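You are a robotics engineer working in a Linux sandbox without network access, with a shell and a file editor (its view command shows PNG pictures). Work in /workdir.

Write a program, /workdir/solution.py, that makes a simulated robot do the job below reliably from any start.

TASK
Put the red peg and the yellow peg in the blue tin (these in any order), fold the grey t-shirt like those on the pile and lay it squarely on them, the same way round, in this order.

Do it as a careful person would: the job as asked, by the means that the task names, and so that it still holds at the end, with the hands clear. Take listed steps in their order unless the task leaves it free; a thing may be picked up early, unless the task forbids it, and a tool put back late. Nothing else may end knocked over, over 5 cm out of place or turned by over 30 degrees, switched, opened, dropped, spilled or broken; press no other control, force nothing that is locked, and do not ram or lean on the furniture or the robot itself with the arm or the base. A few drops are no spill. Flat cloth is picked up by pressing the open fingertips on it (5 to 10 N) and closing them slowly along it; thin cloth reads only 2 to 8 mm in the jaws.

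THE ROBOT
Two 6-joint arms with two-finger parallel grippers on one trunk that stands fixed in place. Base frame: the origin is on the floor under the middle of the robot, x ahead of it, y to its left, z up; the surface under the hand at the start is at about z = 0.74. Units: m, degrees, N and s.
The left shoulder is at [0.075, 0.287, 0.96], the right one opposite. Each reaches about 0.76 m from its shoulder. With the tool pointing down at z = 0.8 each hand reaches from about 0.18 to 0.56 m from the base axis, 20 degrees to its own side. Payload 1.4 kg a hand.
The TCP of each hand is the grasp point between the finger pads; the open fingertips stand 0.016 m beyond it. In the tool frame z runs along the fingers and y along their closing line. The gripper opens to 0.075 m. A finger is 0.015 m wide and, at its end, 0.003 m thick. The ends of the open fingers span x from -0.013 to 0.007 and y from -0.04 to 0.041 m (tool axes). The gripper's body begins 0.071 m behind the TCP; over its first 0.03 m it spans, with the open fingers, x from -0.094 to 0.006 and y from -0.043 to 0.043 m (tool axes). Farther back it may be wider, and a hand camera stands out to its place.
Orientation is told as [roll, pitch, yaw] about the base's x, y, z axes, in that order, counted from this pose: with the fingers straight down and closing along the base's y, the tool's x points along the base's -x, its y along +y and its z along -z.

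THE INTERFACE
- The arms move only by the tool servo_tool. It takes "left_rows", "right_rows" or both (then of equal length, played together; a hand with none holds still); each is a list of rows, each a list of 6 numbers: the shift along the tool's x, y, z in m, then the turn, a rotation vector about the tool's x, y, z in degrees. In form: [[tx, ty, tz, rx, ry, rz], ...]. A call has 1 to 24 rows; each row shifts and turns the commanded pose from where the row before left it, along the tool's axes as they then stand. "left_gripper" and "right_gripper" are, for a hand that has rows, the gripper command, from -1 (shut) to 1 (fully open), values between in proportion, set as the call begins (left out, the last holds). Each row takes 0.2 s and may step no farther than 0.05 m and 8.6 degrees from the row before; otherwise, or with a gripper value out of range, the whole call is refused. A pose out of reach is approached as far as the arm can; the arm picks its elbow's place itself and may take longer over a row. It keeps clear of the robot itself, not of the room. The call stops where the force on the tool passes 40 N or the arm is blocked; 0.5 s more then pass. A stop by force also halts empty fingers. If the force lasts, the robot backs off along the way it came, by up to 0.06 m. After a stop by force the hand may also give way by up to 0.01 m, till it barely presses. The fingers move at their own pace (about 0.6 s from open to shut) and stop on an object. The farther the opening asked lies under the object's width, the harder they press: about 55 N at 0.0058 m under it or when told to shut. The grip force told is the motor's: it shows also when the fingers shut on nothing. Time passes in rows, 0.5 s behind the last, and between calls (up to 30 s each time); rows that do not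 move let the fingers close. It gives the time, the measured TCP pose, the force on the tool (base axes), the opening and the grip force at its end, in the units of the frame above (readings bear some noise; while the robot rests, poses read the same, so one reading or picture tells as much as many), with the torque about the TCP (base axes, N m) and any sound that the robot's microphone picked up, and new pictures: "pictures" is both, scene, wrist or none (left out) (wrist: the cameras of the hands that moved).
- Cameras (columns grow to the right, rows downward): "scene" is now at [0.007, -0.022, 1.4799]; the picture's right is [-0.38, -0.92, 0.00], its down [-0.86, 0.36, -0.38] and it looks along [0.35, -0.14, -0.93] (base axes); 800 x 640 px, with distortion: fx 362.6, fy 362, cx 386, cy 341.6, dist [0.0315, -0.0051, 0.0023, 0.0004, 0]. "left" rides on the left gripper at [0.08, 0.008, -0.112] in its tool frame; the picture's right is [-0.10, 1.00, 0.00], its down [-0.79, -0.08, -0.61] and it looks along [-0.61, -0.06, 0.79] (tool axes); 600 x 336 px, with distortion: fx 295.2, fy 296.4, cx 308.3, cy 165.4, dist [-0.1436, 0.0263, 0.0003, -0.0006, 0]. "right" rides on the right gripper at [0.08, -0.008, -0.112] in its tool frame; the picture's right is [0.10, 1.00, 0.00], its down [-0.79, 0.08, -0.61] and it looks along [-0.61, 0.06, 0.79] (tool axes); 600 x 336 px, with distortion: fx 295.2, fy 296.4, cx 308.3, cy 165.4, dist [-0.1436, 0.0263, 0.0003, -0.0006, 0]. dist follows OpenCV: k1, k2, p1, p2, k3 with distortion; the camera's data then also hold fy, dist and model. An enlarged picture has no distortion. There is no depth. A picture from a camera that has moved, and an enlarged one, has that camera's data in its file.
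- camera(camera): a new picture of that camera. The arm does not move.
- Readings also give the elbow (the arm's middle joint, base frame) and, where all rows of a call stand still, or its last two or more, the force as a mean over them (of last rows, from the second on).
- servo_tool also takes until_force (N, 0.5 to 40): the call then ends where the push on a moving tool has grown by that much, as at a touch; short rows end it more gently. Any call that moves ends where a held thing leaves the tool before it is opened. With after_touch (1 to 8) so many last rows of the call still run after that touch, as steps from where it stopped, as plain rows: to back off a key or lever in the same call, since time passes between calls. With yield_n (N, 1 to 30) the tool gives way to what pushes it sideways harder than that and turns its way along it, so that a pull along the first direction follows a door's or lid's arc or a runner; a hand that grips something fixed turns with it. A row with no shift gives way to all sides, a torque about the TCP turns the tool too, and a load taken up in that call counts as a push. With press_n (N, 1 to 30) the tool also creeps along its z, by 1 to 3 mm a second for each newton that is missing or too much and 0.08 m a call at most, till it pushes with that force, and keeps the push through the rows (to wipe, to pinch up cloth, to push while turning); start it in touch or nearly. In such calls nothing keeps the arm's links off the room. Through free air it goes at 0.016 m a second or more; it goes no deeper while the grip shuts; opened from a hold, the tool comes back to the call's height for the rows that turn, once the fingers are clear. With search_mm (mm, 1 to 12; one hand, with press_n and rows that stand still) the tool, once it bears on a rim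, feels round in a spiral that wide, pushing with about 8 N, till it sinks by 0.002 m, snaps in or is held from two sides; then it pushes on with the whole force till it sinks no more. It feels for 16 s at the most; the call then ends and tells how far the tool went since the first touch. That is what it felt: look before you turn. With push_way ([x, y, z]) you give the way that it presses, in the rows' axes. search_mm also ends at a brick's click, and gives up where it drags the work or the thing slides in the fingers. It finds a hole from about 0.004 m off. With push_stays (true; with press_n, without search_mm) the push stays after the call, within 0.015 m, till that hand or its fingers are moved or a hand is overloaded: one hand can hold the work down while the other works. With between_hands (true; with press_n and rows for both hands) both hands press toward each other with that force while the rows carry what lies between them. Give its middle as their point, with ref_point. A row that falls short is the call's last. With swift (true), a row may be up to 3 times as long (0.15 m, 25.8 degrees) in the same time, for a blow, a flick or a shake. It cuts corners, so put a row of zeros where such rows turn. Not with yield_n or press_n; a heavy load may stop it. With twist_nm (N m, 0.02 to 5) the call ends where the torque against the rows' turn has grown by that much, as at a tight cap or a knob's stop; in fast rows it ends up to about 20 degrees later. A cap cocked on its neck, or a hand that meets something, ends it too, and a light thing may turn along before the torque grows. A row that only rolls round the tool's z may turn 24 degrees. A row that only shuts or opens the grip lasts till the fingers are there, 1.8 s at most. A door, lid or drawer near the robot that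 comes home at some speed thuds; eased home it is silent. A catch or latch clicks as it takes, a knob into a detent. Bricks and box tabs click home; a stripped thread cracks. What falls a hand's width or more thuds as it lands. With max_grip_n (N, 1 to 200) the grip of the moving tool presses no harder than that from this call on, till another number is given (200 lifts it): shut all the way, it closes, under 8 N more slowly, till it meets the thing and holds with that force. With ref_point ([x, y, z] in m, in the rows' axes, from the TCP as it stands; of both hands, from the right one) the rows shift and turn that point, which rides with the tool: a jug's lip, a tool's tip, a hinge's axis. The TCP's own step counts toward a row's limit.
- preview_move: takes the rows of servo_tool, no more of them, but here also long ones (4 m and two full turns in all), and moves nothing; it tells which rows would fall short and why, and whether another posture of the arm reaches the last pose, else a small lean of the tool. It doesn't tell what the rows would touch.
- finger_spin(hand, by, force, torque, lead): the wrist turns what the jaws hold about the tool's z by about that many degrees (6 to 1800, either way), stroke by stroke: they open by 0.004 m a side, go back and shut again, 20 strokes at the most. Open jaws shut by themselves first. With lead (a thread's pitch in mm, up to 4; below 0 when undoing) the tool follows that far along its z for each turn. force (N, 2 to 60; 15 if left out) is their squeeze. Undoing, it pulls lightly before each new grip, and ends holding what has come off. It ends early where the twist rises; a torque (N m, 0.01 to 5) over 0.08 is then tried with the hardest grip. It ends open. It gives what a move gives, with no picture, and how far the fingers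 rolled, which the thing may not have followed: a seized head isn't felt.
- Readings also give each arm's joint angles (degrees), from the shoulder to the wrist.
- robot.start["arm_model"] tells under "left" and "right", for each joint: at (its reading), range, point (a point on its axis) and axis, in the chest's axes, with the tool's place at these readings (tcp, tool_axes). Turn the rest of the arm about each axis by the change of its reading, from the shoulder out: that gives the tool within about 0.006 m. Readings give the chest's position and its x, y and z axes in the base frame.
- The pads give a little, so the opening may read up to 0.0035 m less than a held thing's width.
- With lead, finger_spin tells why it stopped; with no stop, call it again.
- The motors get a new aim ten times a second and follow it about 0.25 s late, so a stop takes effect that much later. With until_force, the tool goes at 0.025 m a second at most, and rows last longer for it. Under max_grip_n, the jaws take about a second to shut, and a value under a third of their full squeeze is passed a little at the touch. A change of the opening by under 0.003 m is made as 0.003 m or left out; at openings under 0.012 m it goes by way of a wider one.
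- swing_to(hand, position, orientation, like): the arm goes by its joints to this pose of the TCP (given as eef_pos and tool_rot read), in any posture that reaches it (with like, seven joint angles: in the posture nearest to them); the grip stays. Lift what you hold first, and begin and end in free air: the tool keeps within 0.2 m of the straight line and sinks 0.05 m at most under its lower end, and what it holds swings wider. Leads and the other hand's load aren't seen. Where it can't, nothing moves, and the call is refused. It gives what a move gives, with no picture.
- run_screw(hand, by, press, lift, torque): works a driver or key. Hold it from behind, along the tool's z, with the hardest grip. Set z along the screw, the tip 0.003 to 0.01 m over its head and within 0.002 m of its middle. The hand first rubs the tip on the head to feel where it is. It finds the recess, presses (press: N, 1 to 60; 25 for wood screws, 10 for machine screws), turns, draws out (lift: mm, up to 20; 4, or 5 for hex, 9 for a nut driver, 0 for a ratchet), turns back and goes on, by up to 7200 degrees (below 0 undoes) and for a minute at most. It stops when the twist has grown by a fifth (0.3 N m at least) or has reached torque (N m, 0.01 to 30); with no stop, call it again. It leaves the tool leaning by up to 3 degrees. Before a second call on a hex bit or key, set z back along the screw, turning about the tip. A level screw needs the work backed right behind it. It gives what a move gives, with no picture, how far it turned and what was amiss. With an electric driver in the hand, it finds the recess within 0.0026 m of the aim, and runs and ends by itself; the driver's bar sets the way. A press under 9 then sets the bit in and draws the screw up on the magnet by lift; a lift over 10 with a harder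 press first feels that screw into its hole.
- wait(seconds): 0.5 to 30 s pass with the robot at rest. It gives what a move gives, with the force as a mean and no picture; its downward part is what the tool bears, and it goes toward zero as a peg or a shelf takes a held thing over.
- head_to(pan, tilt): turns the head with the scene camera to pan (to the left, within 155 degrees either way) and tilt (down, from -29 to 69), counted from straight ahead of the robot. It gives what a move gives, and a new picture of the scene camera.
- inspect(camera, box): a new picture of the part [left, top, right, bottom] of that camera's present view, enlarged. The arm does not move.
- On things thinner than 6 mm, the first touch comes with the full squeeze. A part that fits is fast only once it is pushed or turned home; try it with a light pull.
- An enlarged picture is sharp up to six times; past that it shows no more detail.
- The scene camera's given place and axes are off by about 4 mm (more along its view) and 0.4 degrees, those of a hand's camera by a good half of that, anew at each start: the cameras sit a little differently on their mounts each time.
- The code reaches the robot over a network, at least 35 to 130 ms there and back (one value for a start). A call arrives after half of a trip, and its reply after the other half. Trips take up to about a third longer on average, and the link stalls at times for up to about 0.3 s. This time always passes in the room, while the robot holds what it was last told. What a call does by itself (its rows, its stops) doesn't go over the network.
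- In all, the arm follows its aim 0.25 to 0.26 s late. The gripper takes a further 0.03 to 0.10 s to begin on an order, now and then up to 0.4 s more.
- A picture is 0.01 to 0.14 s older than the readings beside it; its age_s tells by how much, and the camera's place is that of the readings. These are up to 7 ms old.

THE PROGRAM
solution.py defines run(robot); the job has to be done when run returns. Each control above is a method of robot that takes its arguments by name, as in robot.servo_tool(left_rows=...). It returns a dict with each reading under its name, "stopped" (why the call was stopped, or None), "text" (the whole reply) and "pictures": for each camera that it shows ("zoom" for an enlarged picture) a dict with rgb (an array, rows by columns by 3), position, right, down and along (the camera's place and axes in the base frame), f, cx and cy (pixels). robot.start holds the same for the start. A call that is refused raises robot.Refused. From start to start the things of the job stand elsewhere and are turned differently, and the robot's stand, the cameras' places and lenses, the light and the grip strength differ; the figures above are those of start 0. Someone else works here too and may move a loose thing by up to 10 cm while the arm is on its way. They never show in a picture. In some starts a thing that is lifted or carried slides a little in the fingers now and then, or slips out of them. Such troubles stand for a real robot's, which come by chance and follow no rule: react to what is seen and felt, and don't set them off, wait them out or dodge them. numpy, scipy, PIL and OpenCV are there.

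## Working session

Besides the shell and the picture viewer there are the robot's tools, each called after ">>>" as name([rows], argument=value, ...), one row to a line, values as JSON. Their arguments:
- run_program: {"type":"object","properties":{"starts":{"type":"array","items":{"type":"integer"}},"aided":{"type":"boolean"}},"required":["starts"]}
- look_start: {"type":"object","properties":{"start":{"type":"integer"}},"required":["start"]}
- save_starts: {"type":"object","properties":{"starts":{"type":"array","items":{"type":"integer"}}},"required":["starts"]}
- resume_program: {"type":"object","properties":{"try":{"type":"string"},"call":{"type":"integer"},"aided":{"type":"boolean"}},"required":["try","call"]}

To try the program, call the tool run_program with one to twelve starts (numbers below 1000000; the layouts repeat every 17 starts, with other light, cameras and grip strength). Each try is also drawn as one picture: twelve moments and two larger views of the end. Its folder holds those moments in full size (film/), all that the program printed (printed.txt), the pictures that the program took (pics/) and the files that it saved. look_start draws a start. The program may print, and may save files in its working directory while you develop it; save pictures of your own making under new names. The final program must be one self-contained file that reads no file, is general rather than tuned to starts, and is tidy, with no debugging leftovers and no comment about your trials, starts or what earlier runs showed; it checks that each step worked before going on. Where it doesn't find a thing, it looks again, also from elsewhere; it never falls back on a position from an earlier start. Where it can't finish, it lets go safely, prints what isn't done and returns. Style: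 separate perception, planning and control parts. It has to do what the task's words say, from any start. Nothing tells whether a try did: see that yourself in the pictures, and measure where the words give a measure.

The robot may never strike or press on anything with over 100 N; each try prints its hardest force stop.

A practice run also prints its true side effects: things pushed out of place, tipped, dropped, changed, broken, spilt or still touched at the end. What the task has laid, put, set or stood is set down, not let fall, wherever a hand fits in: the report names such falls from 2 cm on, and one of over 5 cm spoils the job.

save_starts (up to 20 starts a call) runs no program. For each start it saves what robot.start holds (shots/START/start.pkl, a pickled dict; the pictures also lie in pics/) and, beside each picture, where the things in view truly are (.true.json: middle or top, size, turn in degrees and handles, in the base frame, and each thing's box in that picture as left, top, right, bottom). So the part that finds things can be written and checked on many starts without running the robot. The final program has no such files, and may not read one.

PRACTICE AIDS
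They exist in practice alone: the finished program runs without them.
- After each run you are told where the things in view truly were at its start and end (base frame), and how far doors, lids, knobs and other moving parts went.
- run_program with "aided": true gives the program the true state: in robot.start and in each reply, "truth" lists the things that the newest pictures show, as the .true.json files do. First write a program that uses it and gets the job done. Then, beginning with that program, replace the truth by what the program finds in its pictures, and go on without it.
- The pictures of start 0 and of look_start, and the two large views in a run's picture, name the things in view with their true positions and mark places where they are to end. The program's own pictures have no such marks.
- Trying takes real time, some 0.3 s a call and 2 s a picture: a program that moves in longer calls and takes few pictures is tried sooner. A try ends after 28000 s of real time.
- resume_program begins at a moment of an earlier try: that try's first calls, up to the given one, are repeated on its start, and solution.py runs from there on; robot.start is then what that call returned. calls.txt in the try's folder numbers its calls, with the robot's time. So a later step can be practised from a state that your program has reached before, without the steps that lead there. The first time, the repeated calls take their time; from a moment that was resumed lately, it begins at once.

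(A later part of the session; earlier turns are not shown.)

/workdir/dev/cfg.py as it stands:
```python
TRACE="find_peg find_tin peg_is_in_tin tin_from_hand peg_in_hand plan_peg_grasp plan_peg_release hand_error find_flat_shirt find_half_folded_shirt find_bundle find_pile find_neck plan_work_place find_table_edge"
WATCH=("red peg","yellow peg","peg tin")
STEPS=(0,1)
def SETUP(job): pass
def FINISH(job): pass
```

View /workdir/tmp/a.png

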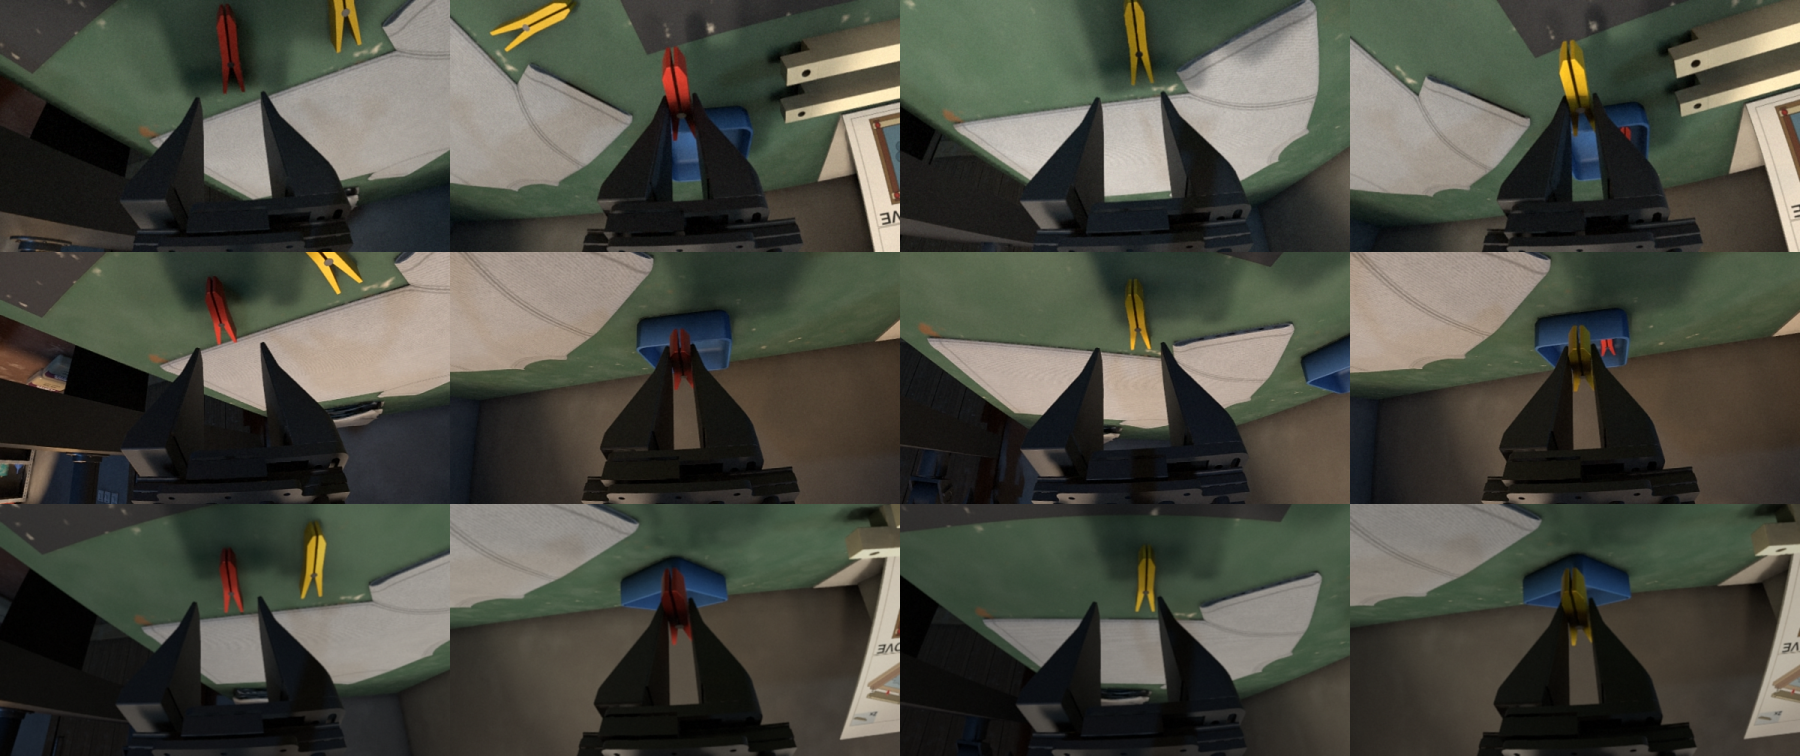

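```bash
cd /workdir && wc -l src/* dev/cfg.py dev/hook.py && cat src/1_base.py src/2_see.py
```

```text
  178 src/1_base.py
  431 src/2_see.py
  271 src/3_plan.py
  131 src/4_act.py
  311 src/5_job.py
    5 dev/cfg.py
   56 dev/hook.py
 1383 total
"""Put two pegs in a tin, fold a t-shirt like those on a pile and lay it on the pile.

The shirt lies face down with its collar away from the robot. Its sides are folded in and its
hem is folded up. The bundle is then turned round and turned over, which leaves it face up with
the collar away from the robot, and is drawn onto the pile by one corner.

Lengths are in m, angles in degrees and forces in N. A garment's own frame has u towards the
collar and v to the left of that.
"""
from dataclasses import dataclass

import cv2
import numpy as np
from scipy import ndimage
from scipy.optimize import least_squares
from scipy.spatial.transform import Rotation

# ======================================================================================
# The things and the robot
# ======================================================================================

TABLE = 0.74
LAYER = 0.003                              # one thickness of the shirt
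PEG_SIZE = np.array([0.076, 0.02, 0.016])
TIN_INSIDE = np.array([0.104, 0.094])
TIN_WALL, TIN_FLOOR, TIN_RIM = 0.003, 0.744, 0.775
FOLDED_SIZE = np.array([0.244, 0.215])
PILE_TOP = 0.781
# The left half of the flat shirt, from the hem's corner round the sleeve to the collar.
HALF_SHIRT = np.array([(0, 0.182), (0.288, 0.182), (0.276, 0.216), (0.376, 0.279),
                       (0.386, 0.273), (0.444, 0.169), (0.481, 0.073), (0.495, 0.057),
                       (0.481, 0.03), (0.477, 0)])
SHIRT_LENGTH = HALF_SHIRT[:, 0].max()
NECK = HALF_SHIRT[-1, 0]

SIDE = {"left": 1, "right": -1}
SHOULDER = {hand: np.array([0.06, 0.3 * side, 0.96]) for hand, side in SIDE.items()}
PLATE_FRONT, PLATE_TOP, PLATE_HALF_WIDTH = 0.165, 0.825, 0.49    # what the arms stand on
FULL_OPENING = 0.075
FINGERTIP = np.array([-0.003, 0, 0.016])   # in the tool frame
TOOL_DOWN = np.diag([-1.0, 1.0, -1.0])


class Setback(Exception):
    """A step did not work."""


# ======================================================================================
# Geometry
# ======================================================================================

def wrap(angle, period=360):
    return (angle + period / 2) % period - period / 2


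def heading(vector):
    return float(np.degrees(np.arctan2(vector[1], vector[0])))


def direction(angle):
    return np.array([np.cos(np.radians(angle)), np.sin(np.radians(angle))])


def distance(a, b):
    """Distance between two points, seen from above."""
    return float(np.hypot(a[0] - b[0], a[1] - b[1]))


def at_height(points, z):
    points = np.asarray(points, float)[..., :2]
    return np.concatenate([points, np.full(points.shape[:-1] + (1,), z)], axis=-1)


def signed_distance(polygon, points):
    """Distances of points from a polygon's outline, negative inside it."""
    edges = np.roll(polygon, -1, axis=0) - polygon
    spokes = np.reshape(points, (-1, 1, 2)) - polygon
    along = np.clip((spokes * edges).sum(-1) / ((edges ** 2).sum(-1) + 1e-18), 0, 1)
    gaps = np.linalg.norm(spokes - along[..., None] * edges, axis=-1).min(axis=1)
    straddles = (spokes[..., 1] < 0) != (spokes[..., 1] < edges[:, 1])
    leftward = edges[:, 0] * spokes[..., 1] > edges[:, 1] * spokes[..., 0]
    inside = (straddles & (leftward == (edges[:, 1] > 0))).sum(axis=1) % 2 == 1
    return np.where(inside, -gaps, gaps)


def robust_fit(misfit, guess, spread, scales):
    """Parameters within about spread of guess that make most of misfit's values small."""
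    guess, spread = np.asarray(guess, float), np.asarray(spread, float)
    step = np.zeros(len(guess))
    for scale in scales:
        def residuals(step):
            errors = misfit(guess + step * spread) / scale
            return np.r_[0.6 * np.sign(errors) * np.sqrt(np.log1p(errors ** 2)), step]
        step = least_squares(residuals, step, xtol=1e-4, ftol=1e-4, max_nfev=40).x
    return guess + step * spread


@dataclass(frozen=True)
class Frame:
    """A place and a direction on the table."""
    origin: np.ndarray
    yaw: float

    @property
    def axes(self):
        return np.array([direction(self.yaw), direction(self.yaw + 90)])

    def to_base(self, points):
        return self.origin + np.asarray(points, float) @ self.axes

    def to_own(self, points):
        return (np.asarray(points, float)[..., :2] - self.origin) @ self.axes.T


@dataclass(frozen=True)
class Box(Frame):
    """A rectangle on the table, with its origin in the middle."""
    size: np.ndarray

    def corner(self, signs):
        return self.to_base(np.multiply(signs, self.size) / 2)

    @property
    def polygon(self):
        return self.corner([(1, 1), (-1, 1), (-1, -1), (1, -1)])


def tool_axes(yaw, tilt=0.0, roll=0.0):
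    """The tool's axes. Tilt points the fingers along yaw, roll points them to the left of it."""
    angles = np.stack(np.broadcast_arrays(roll, np.negative(tilt), yaw), axis=-1)
    return Rotation.from_euler("xyz", angles, degrees=True).as_matrix() @ TOOL_DOWN


def tip_offset(axes):
    """From the TCP to the middle of the fingertips, at the height of their lower edge."""
    return axes @ FINGERTIP - 0.01 * np.abs(axes[..., 2, :1]) * [0, 0, 1]


@dataclass(frozen=True)
class Pose:
    """Where a hand's fingertips are and how its tool is turned."""
    tip: np.ndarray
    axes: np.ndarray

    @property
    def tcp(self):
        return self.tip - tip_offset(self.axes)

    @property
    def angles(self):
        """Yaw, tilt and roll."""
        roll, pitch, yaw = Rotation.from_matrix(self.axes @ TOOL_DOWN).as_euler("xyz", degrees=True)
        return np.array([yaw, -pitch, roll])

    def shifted(self, shift):
        return Pose(self.tip + shift, self.axes)

    def raised(self, height):
        return self.shifted([0, 0, height])

    def turn_to(self, other):
        """The rotation vector, about the tool's axes, that gives the other pose's axes."""
        return Rotation.from_matrix(self.axes.T @ other.axes).as_rotvec(degrees=True)

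    def towards(self, other, share):
        turn = Rotation.from_rotvec(self.turn_to(other) * share, degrees=True).as_matrix()
        return Pose(self.tip + (other.tip - self.tip) * share, self.axes @ turn)


def shirt_polygon(left_fold=None):
    """The flat shirt's outline; left_fold is the v of its left fold at hem and shoulder."""
    left = HALF_SHIRT
    if left_fold is not None:
        shoulder = np.interp(left_fold[1], HALF_SHIRT[:3:-1, 1], HALF_SHIRT[:3:-1, 0])
        left = np.vstack([(0, left_fold[0]), (shoulder, left_fold[1]), HALF_SHIRT[6:]])
    return np.vstack([left, HALF_SHIRT[-2::-1] * [1, -1]])


# ======================================================================================
# Perception
# ======================================================================================

def disc(radius):
    size = 2 * max(1, int(round(radius))) + 1
    return cv2.getStructuringElement(cv2.MORPH_ELLIPSE, (size, size))


def opened(mask, radius):
    return cv2.morphologyEx(mask.astype(np.uint8), cv2.MORPH_OPEN, disc(radius)) > 0


def closed(mask, radius):
    return cv2.morphologyEx(mask.astype(np.uint8), cv2.MORPH_CLOSE, disc(radius)) > 0


def grown(mask, radius):
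    return cv2.dilate(mask.astype(np.uint8), disc(radius)) > 0


def contours(mask, least=30):
    """The outer contours of a mask's patches of at least so many pixels, largest first."""
    found, _ = cv2.findContours(mask.astype(np.uint8), cv2.RETR_EXTERNAL, cv2.CHAIN_APPROX_NONE)
    found = sorted(found, key=cv2.contourArea, reverse=True)
    return [contour[:, 0] for contour in found if cv2.contourArea(contour) >= least]


def enclosing_box(points):
    """The smallest rectangle round points, with its u along the longer side."""
    centre, size, angle = cv2.minAreaRect(np.float32(points * 1000))
    yaw = angle if size[0] >= size[1] else angle + 90
    return Box(np.array(centre) / 1000, wrap(yaw, 180), np.sort(size)[::-1] / 1000)


class Picture:
    """A camera's picture, with its geometry and with the colours that tell the things apart.

    Colours are ratios between channels and are counted from the green table's, so they hold
    in shadow and under a colour cast.
    """

    def __init__(self, data):
        self.position = np.array(data["position"], float)
        self.axes = np.array([data["right"], data["down"], data["along"]], float)
        self.focal = np.array([data["f"], data.get("fy", data["f"])], float)
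        self.centre = np.array([data["cx"], data["cy"]], float)
        self.lens = np.array(data.get("dist", np.zeros(5)), float)
        smooth = cv2.GaussianBlur(np.float32(data["rgb"]), (0, 0), 1.0)
        red, green, blue = np.moveaxis(np.log(smooth + 6), -1, 0)
        self.shape, self.brightness = red.shape, red
        greenness = green - (red + blue) / 2
        sample = (greenness > 0.15) & (greenness < 0.35) & (red < green)
        if not sample.any():
            sample = np.ones(self.shape, bool)
        greenness, reddish, yellowish = (channel - np.median(channel[sample])
                                         for channel in (greenness, red - green, green - blue))
        self.table = opened((greenness > -0.11) & (reddish < 0.25), 1)
        self.masks = {"red": (reddish > 0.55) & (reddish - 1.3 * yellowish > 0.55),
                      "yellow": (yellowish > 0.3) & (reddish > 0.12) & (greenness > 0.02),
                      "blue": (reddish + yellowish < -0.33) & (reddish < 0.03)}

    def project(self, points):
        local = (np.asarray(points, float) - self.position) @ self.axes.T
        x, y = np.moveaxis(local[..., :2] / np.maximum(local[..., 2:], 1e-3), -1, 0)
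        k1, k2, p1, p2, k3 = self.lens
        r2 = np.minimum(x * x + y * y, 3)
        gain = 1 + r2 * (k1 + r2 * (k2 + r2 * k3))
        bent = [x * gain + 2 * p1 * x * y + p2 * (r2 + 2 * x * x),
                y * gain + 2 * p2 * x * y + p1 * (r2 + 2 * y * y)]
        return np.stack(bent, axis=-1) * self.focal + self.centre

    def rays(self, pixels):
        flat = (np.reshape(pixels, (-1, 1, 2)) - self.centre) / self.focal
        return at_height(cv2.undistortPoints(flat, np.eye(3), self.lens)[:, 0], 1) @ self.axes

    def on_level(self, pixels, z):
        """Where the pixels' rays meet the level z."""
        rays = self.rays(pixels)
        reach = (z - self.position[2]) / np.minimum(rays[:, 2:], -0.02)
        return self.position[:2] + rays[:, :2] * reach

    def pixels_per_metre(self, point):
        return self.focal[0] / max((point - self.position) @ self.axes[2], 0.05)

    def sample(self, image, points):
        """An image's values at the pixels of points; zero outside the picture."""
        rows_columns = self.project(points)[:, ::-1].T
        return ndimage.map_coordinates(np.float32(image), rows_columns, order=1)

    def filled(self, pixels):
        mask = np.zeros(self.shape, np.uint8)
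        cv2.fillPoly(mask, [np.int32(pixels)], 1)
        return mask > 0

    def table_top(self):
        """The part of the picture that the table spans, with what lies on it."""
        patches = contours(opened(self.table, 3), least=0.01 * self.table.size)
        if not patches:
            return np.zeros(self.shape, bool)
        return self.filled(cv2.convexHull(np.vstack(patches)))

    def without_border(self, mask, width=4):
        inner = np.zeros(self.shape, bool)
        inner[width:-width, width:-width] = True
        return mask & inner


# ---------------------------------------------------------------------------- pegs and tin

def peg_patches(picture, colour):
    """Patches of a peg's colour, as boxes on the table."""
    mask = opened(closed(picture.masks[colour] & picture.table_top(), 2), 1)
    return [enclosing_box(picture.on_level(contour, TABLE + PEG_SIZE[2] / 2))
            for contour in contours(mask)]


def find_peg(picture, colour):
    """The peg of that colour, lying free on the table."""
    pegs = [box for box in peg_patches(picture, colour)
            if 0.055 < box.size[0] < 0.125 and 0.008 < box.size[1] < 0.05]
    return min(pegs, key=lambda box: abs(box.size[0] - PEG_SIZE[0]), default=None)


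def tin_shell(tin):
    """Points round the tin's foot and rim."""
    half = TIN_INSIDE / 2 + TIN_WALL
    corner = half - [(0, 0.008), (0.0024, 0.0024), (0.008, 0)]
    ring = tin.to_base(np.vstack([corner * signs for signs in ((1, 1), (1, -1), (-1, 1), (-1, -1))]))
    return np.vstack([at_height(ring, TABLE), at_height(ring, TIN_RIM)])


def silhouette(picture, points):
    pixels = picture.project(points)
    return pixels[cv2.convexHull(np.float32(pixels), returnPoints=False)[:, 0]]


def find_tin(picture):
    """The inside of the blue tin, from a picture of the scene camera."""
    best, best_share = None, 0.55
    for contour in contours(closed(opened(picture.masks["blue"], 1), 2), least=150):
        rough = enclosing_box(picture.on_level(contour, (TABLE + TIN_RIM) / 2))
        if not 0.08 < rough.size[1] <= rough.size[0] < 0.19:
            continue
        edge = contour[::max(1, len(contour) // 100)]
        unit = picture.pixels_per_metre(at_height(rough.origin, TABLE))

        def misfit(place):
            shell = tin_shell(Frame(place[:2], place[2]))
            return signed_distance(silhouette(picture, shell), edge) / unit

        for yaw in (-65, -20, 25, 70):
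            place = robust_fit(misfit, [*rough.origin, yaw], [0.02, 0.02, 30], (0.006, 0.002))
            share = np.mean(np.exp(-(misfit(place) / 0.003) ** 2))
            if share > best_share:
                best, best_share = Box(place[:2], wrap(place[2], 180), TIN_INSIDE), share
    return best


def peg_is_in_tin(picture, colour, tin):
    """Whether the peg shows within the tin's rim, and nowhere across it."""
    rim = picture.project(at_height(tin.polygon, TIN_RIM))
    unit = picture.pixels_per_metre(at_height(tin.origin, TIN_RIM))
    pixels = np.argwhere(opened(picture.masks[colour], 1))[:, ::-1]
    if not len(pixels):
        return False
    gaps = signed_distance(rim, pixels) / unit
    inside, across = np.sum(gaps < 0), np.sum((gaps > 0.004) & (gaps < 0.04))
    return inside / unit ** 2 > 1e-4 and across < 0.03 * inside


# ---------------------------------------------------------------------------- cloth

@dataclass(frozen=True)
class Outline:
    """A patch of cloth: all of its contour, and the points of it that border on bare table."""
    contour: np.ndarray
    edge: np.ndarray
    z: float

    @property
    def area(self):
        return cv2.contourArea(np.float32(self.contour))

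    @property
    def middle(self):
        moments = cv2.moments(np.float32(self.contour))
        return np.array([moments["m10"], moments["m01"]]) / moments["m00"]

    def extreme(self, way):
        """The point that lies farthest that way."""
        reach = self.contour @ way
        return self.contour[reach > reach.max() - 0.002].mean(axis=0)


def cloth_outlines(picture, z):
    """The light patches on the table that are large enough for a garment."""
    unit = picture.pixels_per_metre(np.array([0.45, -0.2, TABLE]))
    top = picture.table_top()
    weight = np.float32(picture.table)
    blur = (int(0.3 * unit) | 1,) * 2
    table_brightness = cv2.blur(picture.brightness * weight, blur) / (cv2.blur(weight, blur) + 1e-6)
    dark = opened(~picture.table & (picture.brightness < table_brightness), 0.012 * unit)
    coloured = grown(opened(np.any(list(picture.masks.values()), axis=0), 0.002 * unit), 2)
    cloth = opened(top & ~picture.table & ~grown(dark, 2) & ~coloured, 0.004 * unit)
    bordering = picture.without_border(grown(picture.table, 2) & ~grown(~top, 0.004 * unit))
    outlines = []
    for contour in contours(cloth, least=0.012 * unit ** 2):
        contour = contour[::max(1, int(0.003 * unit))]
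        points = picture.on_level(contour, z)
        on_table = bordering[contour[:, 1], contour[:, 0]]
        if on_table.mean() > 0.4:
            outlines.append(Outline(points, points[on_table], z))
    return outlines


def outline_near(picture, place, z):
    outlines = [outline for outline in cloth_outlines(picture, z)
                if signed_distance(outline.contour, place)[0] < 0.05]
    return min(outlines, key=lambda outline: distance(outline.middle, place), default=None)


def share_on(polygon, points):
    """The share of points that lie on the polygon's outline."""
    return np.mean(np.abs(signed_distance(polygon, points)) < 0.007)


EDGE_SCALES = (0.03, 0.01, 0.003)


def find_flat_shirt(picture):
    """The frame at the middle of the flat shirt's hem, and the shirt's outline."""
    polygon = shirt_polygon()
    for outline in cloth_outlines(picture, TABLE + LAYER):
        if outline.area < 0.12:
            continue
        place = robust_fit(
            lambda p: signed_distance(polygon, Frame(p[:2], p[2]).to_own(outline.edge)),
            [*(outline.middle - [SHIRT_LENGTH / 2, 0]), 0], [0.1, 0.1, 30], EDGE_SCALES)
        shirt = Frame(place[:2], place[2])
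        if share_on(polygon, shirt.to_own(outline.edge)) > 0.5:
            return shirt, outline
    return None


def find_half_folded_shirt(picture, expected):
    """The shirt's frame, its outline, and the v of its left fold at hem and shoulder."""
    outline = outline_near(picture, expected.to_base([SHIRT_LENGTH / 2, 0]), TABLE + LAYER)
    if outline is None:
        return None
    fold = FOLDED_SIZE[1] / 2
    place = robust_fit(
        lambda p: signed_distance(shirt_polygon(p[3:]), Frame(p[:2], p[2]).to_own(outline.edge)),
        [*expected.origin, expected.yaw, fold, fold], [0.05, 0.05, 15, 0.02, 0.02], EDGE_SCALES)
    shirt, left_fold = Frame(place[:2], place[2]), place[3:]
    if share_on(shirt_polygon(left_fold), shirt.to_own(outline.edge)) < 0.4:
        return None
    return shirt, outline, left_fold


def fit_box(outline, expected):
    """The rectangle along an outline; of its four ways round, the one nearest the expected."""
    rough = enclosing_box(outline.contour)
    yaw = expected.yaw + wrap(rough.yaw - expected.yaw, 90)
    place = robust_fit(
        lambda p: signed_distance(Box(p[:2], p[2], p[3:]).polygon, outline.edge),
        [*outline.middle, yaw, *expected.size], [0.05, 0.05, 20, 0.03, 0.03], (0.03, 0.012, 0.005))
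    return Box(place[:2], place[2], place[3:])


def find_bundle(picture, expected, z):
    """The rectangle and the outline of the folded shirt."""
    outline = outline_near(picture, expected.origin, z)
    return None if outline is None else (fit_box(outline, expected), outline)


def find_pile(picture, shirt_at):
    """The rectangle and the outline of the pile, which is apart from the shirt being folded."""
    piles = []
    for outline in cloth_outlines(picture, PILE_TOP - 0.008):
        if signed_distance(outline.contour, shirt_at)[0] < 0:
            continue
        box = fit_box(outline, Box(outline.middle, 0, FOLDED_SIZE))
        if np.abs(box.size - FOLDED_SIZE).max() < 0.035 and share_on(box.polygon, outline.edge) > 0.5:
            middle = box.to_base([(FOLDED_SIZE[0] - box.size[0]) / 3, 0])   # its collar end slopes away
            piles.append((Box(middle, box.yaw, FOLDED_SIZE), outline))
    return min(piles, key=lambda pile: distance(pile[0].origin, shirt_at), default=None)


def find_neck(picture, strip):
    """The u of the neckline in the strip's frame: where its middle line leaves the cloth."""
    us = np.arange(strip.size[0] / 2 + 0.05, -strip.size[0] / 2, -0.001)
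    found = []
    for v in (-0.012, 0, 0.012):
        line = at_height(strip.to_base(np.c_[us, np.full(len(us), v)]), TABLE + LAYER)
        bare = ndimage.median_filter(picture.sample(picture.table, line), 15) > 0.5
        ends = np.flatnonzero(bare[:-1] & ~bare[1:])
        found += [us[ends[-1]]] if len(ends) else []
    return float(np.median(found)) if found else None


def find_table_edge(picture, y):
    """The x from which on the table shows, at that y."""
    xs = np.arange(PLATE_FRONT, 0.5, 0.002)
    shows = picture.sample(picture.table_top(), at_height(np.c_[xs, np.full(len(xs), y)], TABLE))
    return float(xs[np.argmax(shows > 0.5)])


# ---------------------------------------------------------------------------- from a hand

# Where a hand's own fingers show in its camera, as shares of the picture's width and height.
FINGERS_IN_VIEW = np.array([(0.41, 0.33), (0.625, 0.33), (0.83, 0.74), (0.83, 1), (0.2, 1), (0.2, 0.74)])


def seen_from(error, tip, points):
    """Points as the readings place them for a hand that is off by error (shift, then turn)."""
    turn = Rotation.from_rotvec(error[3:], degrees=True).as_matrix()
    return (points - tip - error[:3]) @ turn + tip


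def hand_error(picture, tip, outline, radius):
    """How far a hand's fingertips truly lie from tip, by where its camera shows an outline."""
    near = np.linalg.norm(outline.edge - tip[:2], axis=1) < radius
    points = at_height(outline.edge[near], outline.z)
    table = np.uint8(closed(picture.table, 2))
    gaps = cv2.distanceTransform(table, cv2.DIST_L2, 5) - cv2.distanceTransform(1 - table, cv2.DIST_L2, 5)
    gaps = cv2.GaussianBlur(gaps, (0, 0), 1.5)
    in_view = picture.without_border(~picture.filled(FINGERS_IN_VIEW * picture.shape[::-1]), 12)
    points = points[picture.sample(in_view, points) > 0.5]
    if len(points) < 12:
        return None

    def misfit(error):
        pixels = picture.project(seen_from(error, tip, points))
        return ndimage.map_coordinates(gaps, pixels[:, ::-1].T, order=1, mode="nearest")

    error = robust_fit(misfit, np.zeros(6), [0.008] * 3 + [3.5] * 3, (20, 10, 5, 2.5))
    trusted = np.mean(np.abs(misfit(error)) < 4) > 0.4 and np.abs(error[:3]).max() < 0.03
    return error[:3] if trusted else None


def tin_from_hand(picture, tip, expected):
    """The tin, placed as the readings of the hand whose camera shows it would place it."""
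    blue = closed(opened(picture.masks["blue"], 1), 2)
    hidden = grown(picture.masks["red"] | picture.masks["yellow"], 3)
    parts = contours(blue & picture.table_top(), least=150)
    if not parts:
        return None
    pixels = np.vstack(parts)
    hull = cv2.convexHull(pixels)[:, 0]
    edge = pixels[signed_distance(np.float64(hull), pixels) > -2]
    edge = edge[picture.without_border(~hidden)[edge[:, 1], edge[:, 0]]]
    if len(edge) < 40:
        return None
    edge = edge[::max(1, len(edge) // 150)]
    rough = picture.on_level(hull.mean(axis=0), (TABLE + TIN_RIM) / 2)[0]

    def misfit(place):
        shell = seen_from(np.r_[0, 0, place[3:], 0], tip, tin_shell(Frame(place[:2], place[2])))
        return signed_distance(silhouette(picture, shell), edge)

    best, best_share = None, 0.5
    for guess in (expected.origin, rough):
        place = robust_fit(misfit, [*guess, expected.yaw, 0, 0, 0],
                           [0.03, 0.03, 10, 0.006, 3, 3], (20, 6, 2))
        share = np.mean(np.abs(misfit(place)) < 2.5)
        if share > best_share:
            best, best_share = Box(place[:2], place[2], TIN_INSIDE), share + 0.1
    return best


def peg_in_hand(picture, colour, middle, along):
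    """How far the held peg's middle lies from that point, along the peg; None if not seen."""
    parts = contours(closed(opened(picture.masks[colour], 1), 3), least=100)
    if not parts:
        return None
    across = np.cross(along, picture.position - middle)
    normal = np.cross(across, along)
    rays = picture.rays(np.vstack(parts))
    points = picture.position + rays * ((middle - picture.position) @ normal / (rays @ normal))[:, None]
    points = points[np.abs((points - middle) @ across) < 0.02 * np.linalg.norm(across)]
    if not len(points):
        return None
    ends = np.percentile((points - middle) @ along, [1, 99])
    return float(ends.mean()) if abs(ends[1] - ends[0] - PEG_SIZE[0]) < 0.035 else None


class Eyes:
    """Takes the scene camera's pictures, and looks again when a thing is not found."""

    HEAD_POSES = ((-20, 62), (0, 55), (-40, 55))

    def __init__(self, robot):
        self.robot = robot
        self.head = None
        self.overview = None

    def whole(self, head=HEAD_POSES[0]):
        if head == self.head:
            reply = self.robot.camera(camera="scene")
        else:
            reply = self.robot.head_to(pan=head[0], tilt=head[1])
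        self.head, self.overview = head, Picture(reply["pictures"]["scene"])
        return self.overview

    def close_up(self, place, radius):
        if self.head != self.HEAD_POSES[0]:
            self.whole()
        ring = at_height([place[:2] + radius * direction(a) for a in range(0, 360, 30)], TABLE)
        pixels = self.overview.project(ring)
        limit = np.array(self.overview.shape[::-1])
        low = np.clip(pixels.min(axis=0), 0, limit - 60)
        high = np.clip(pixels.max(axis=0), low + 60, limit)
        reply = self.robot.inspect(camera="scene", box=[int(x) for x in (*low, *high)])
        return Picture(reply["pictures"]["zoom"])

    def pictures(self, place, radius):
        if place is not None:
            yield self.close_up(place, radius)
        for head in self.HEAD_POSES:
            yield self.whole(head)

    def find(self, name, finder, place=None, radius=0.35):
        """What finder makes of the first picture that shows the thing."""
        for picture in self.pictures(place, radius):
            found = finder(picture)
            if found is not None:
                return found
        raise Setback(f"the {name} was not found")
```

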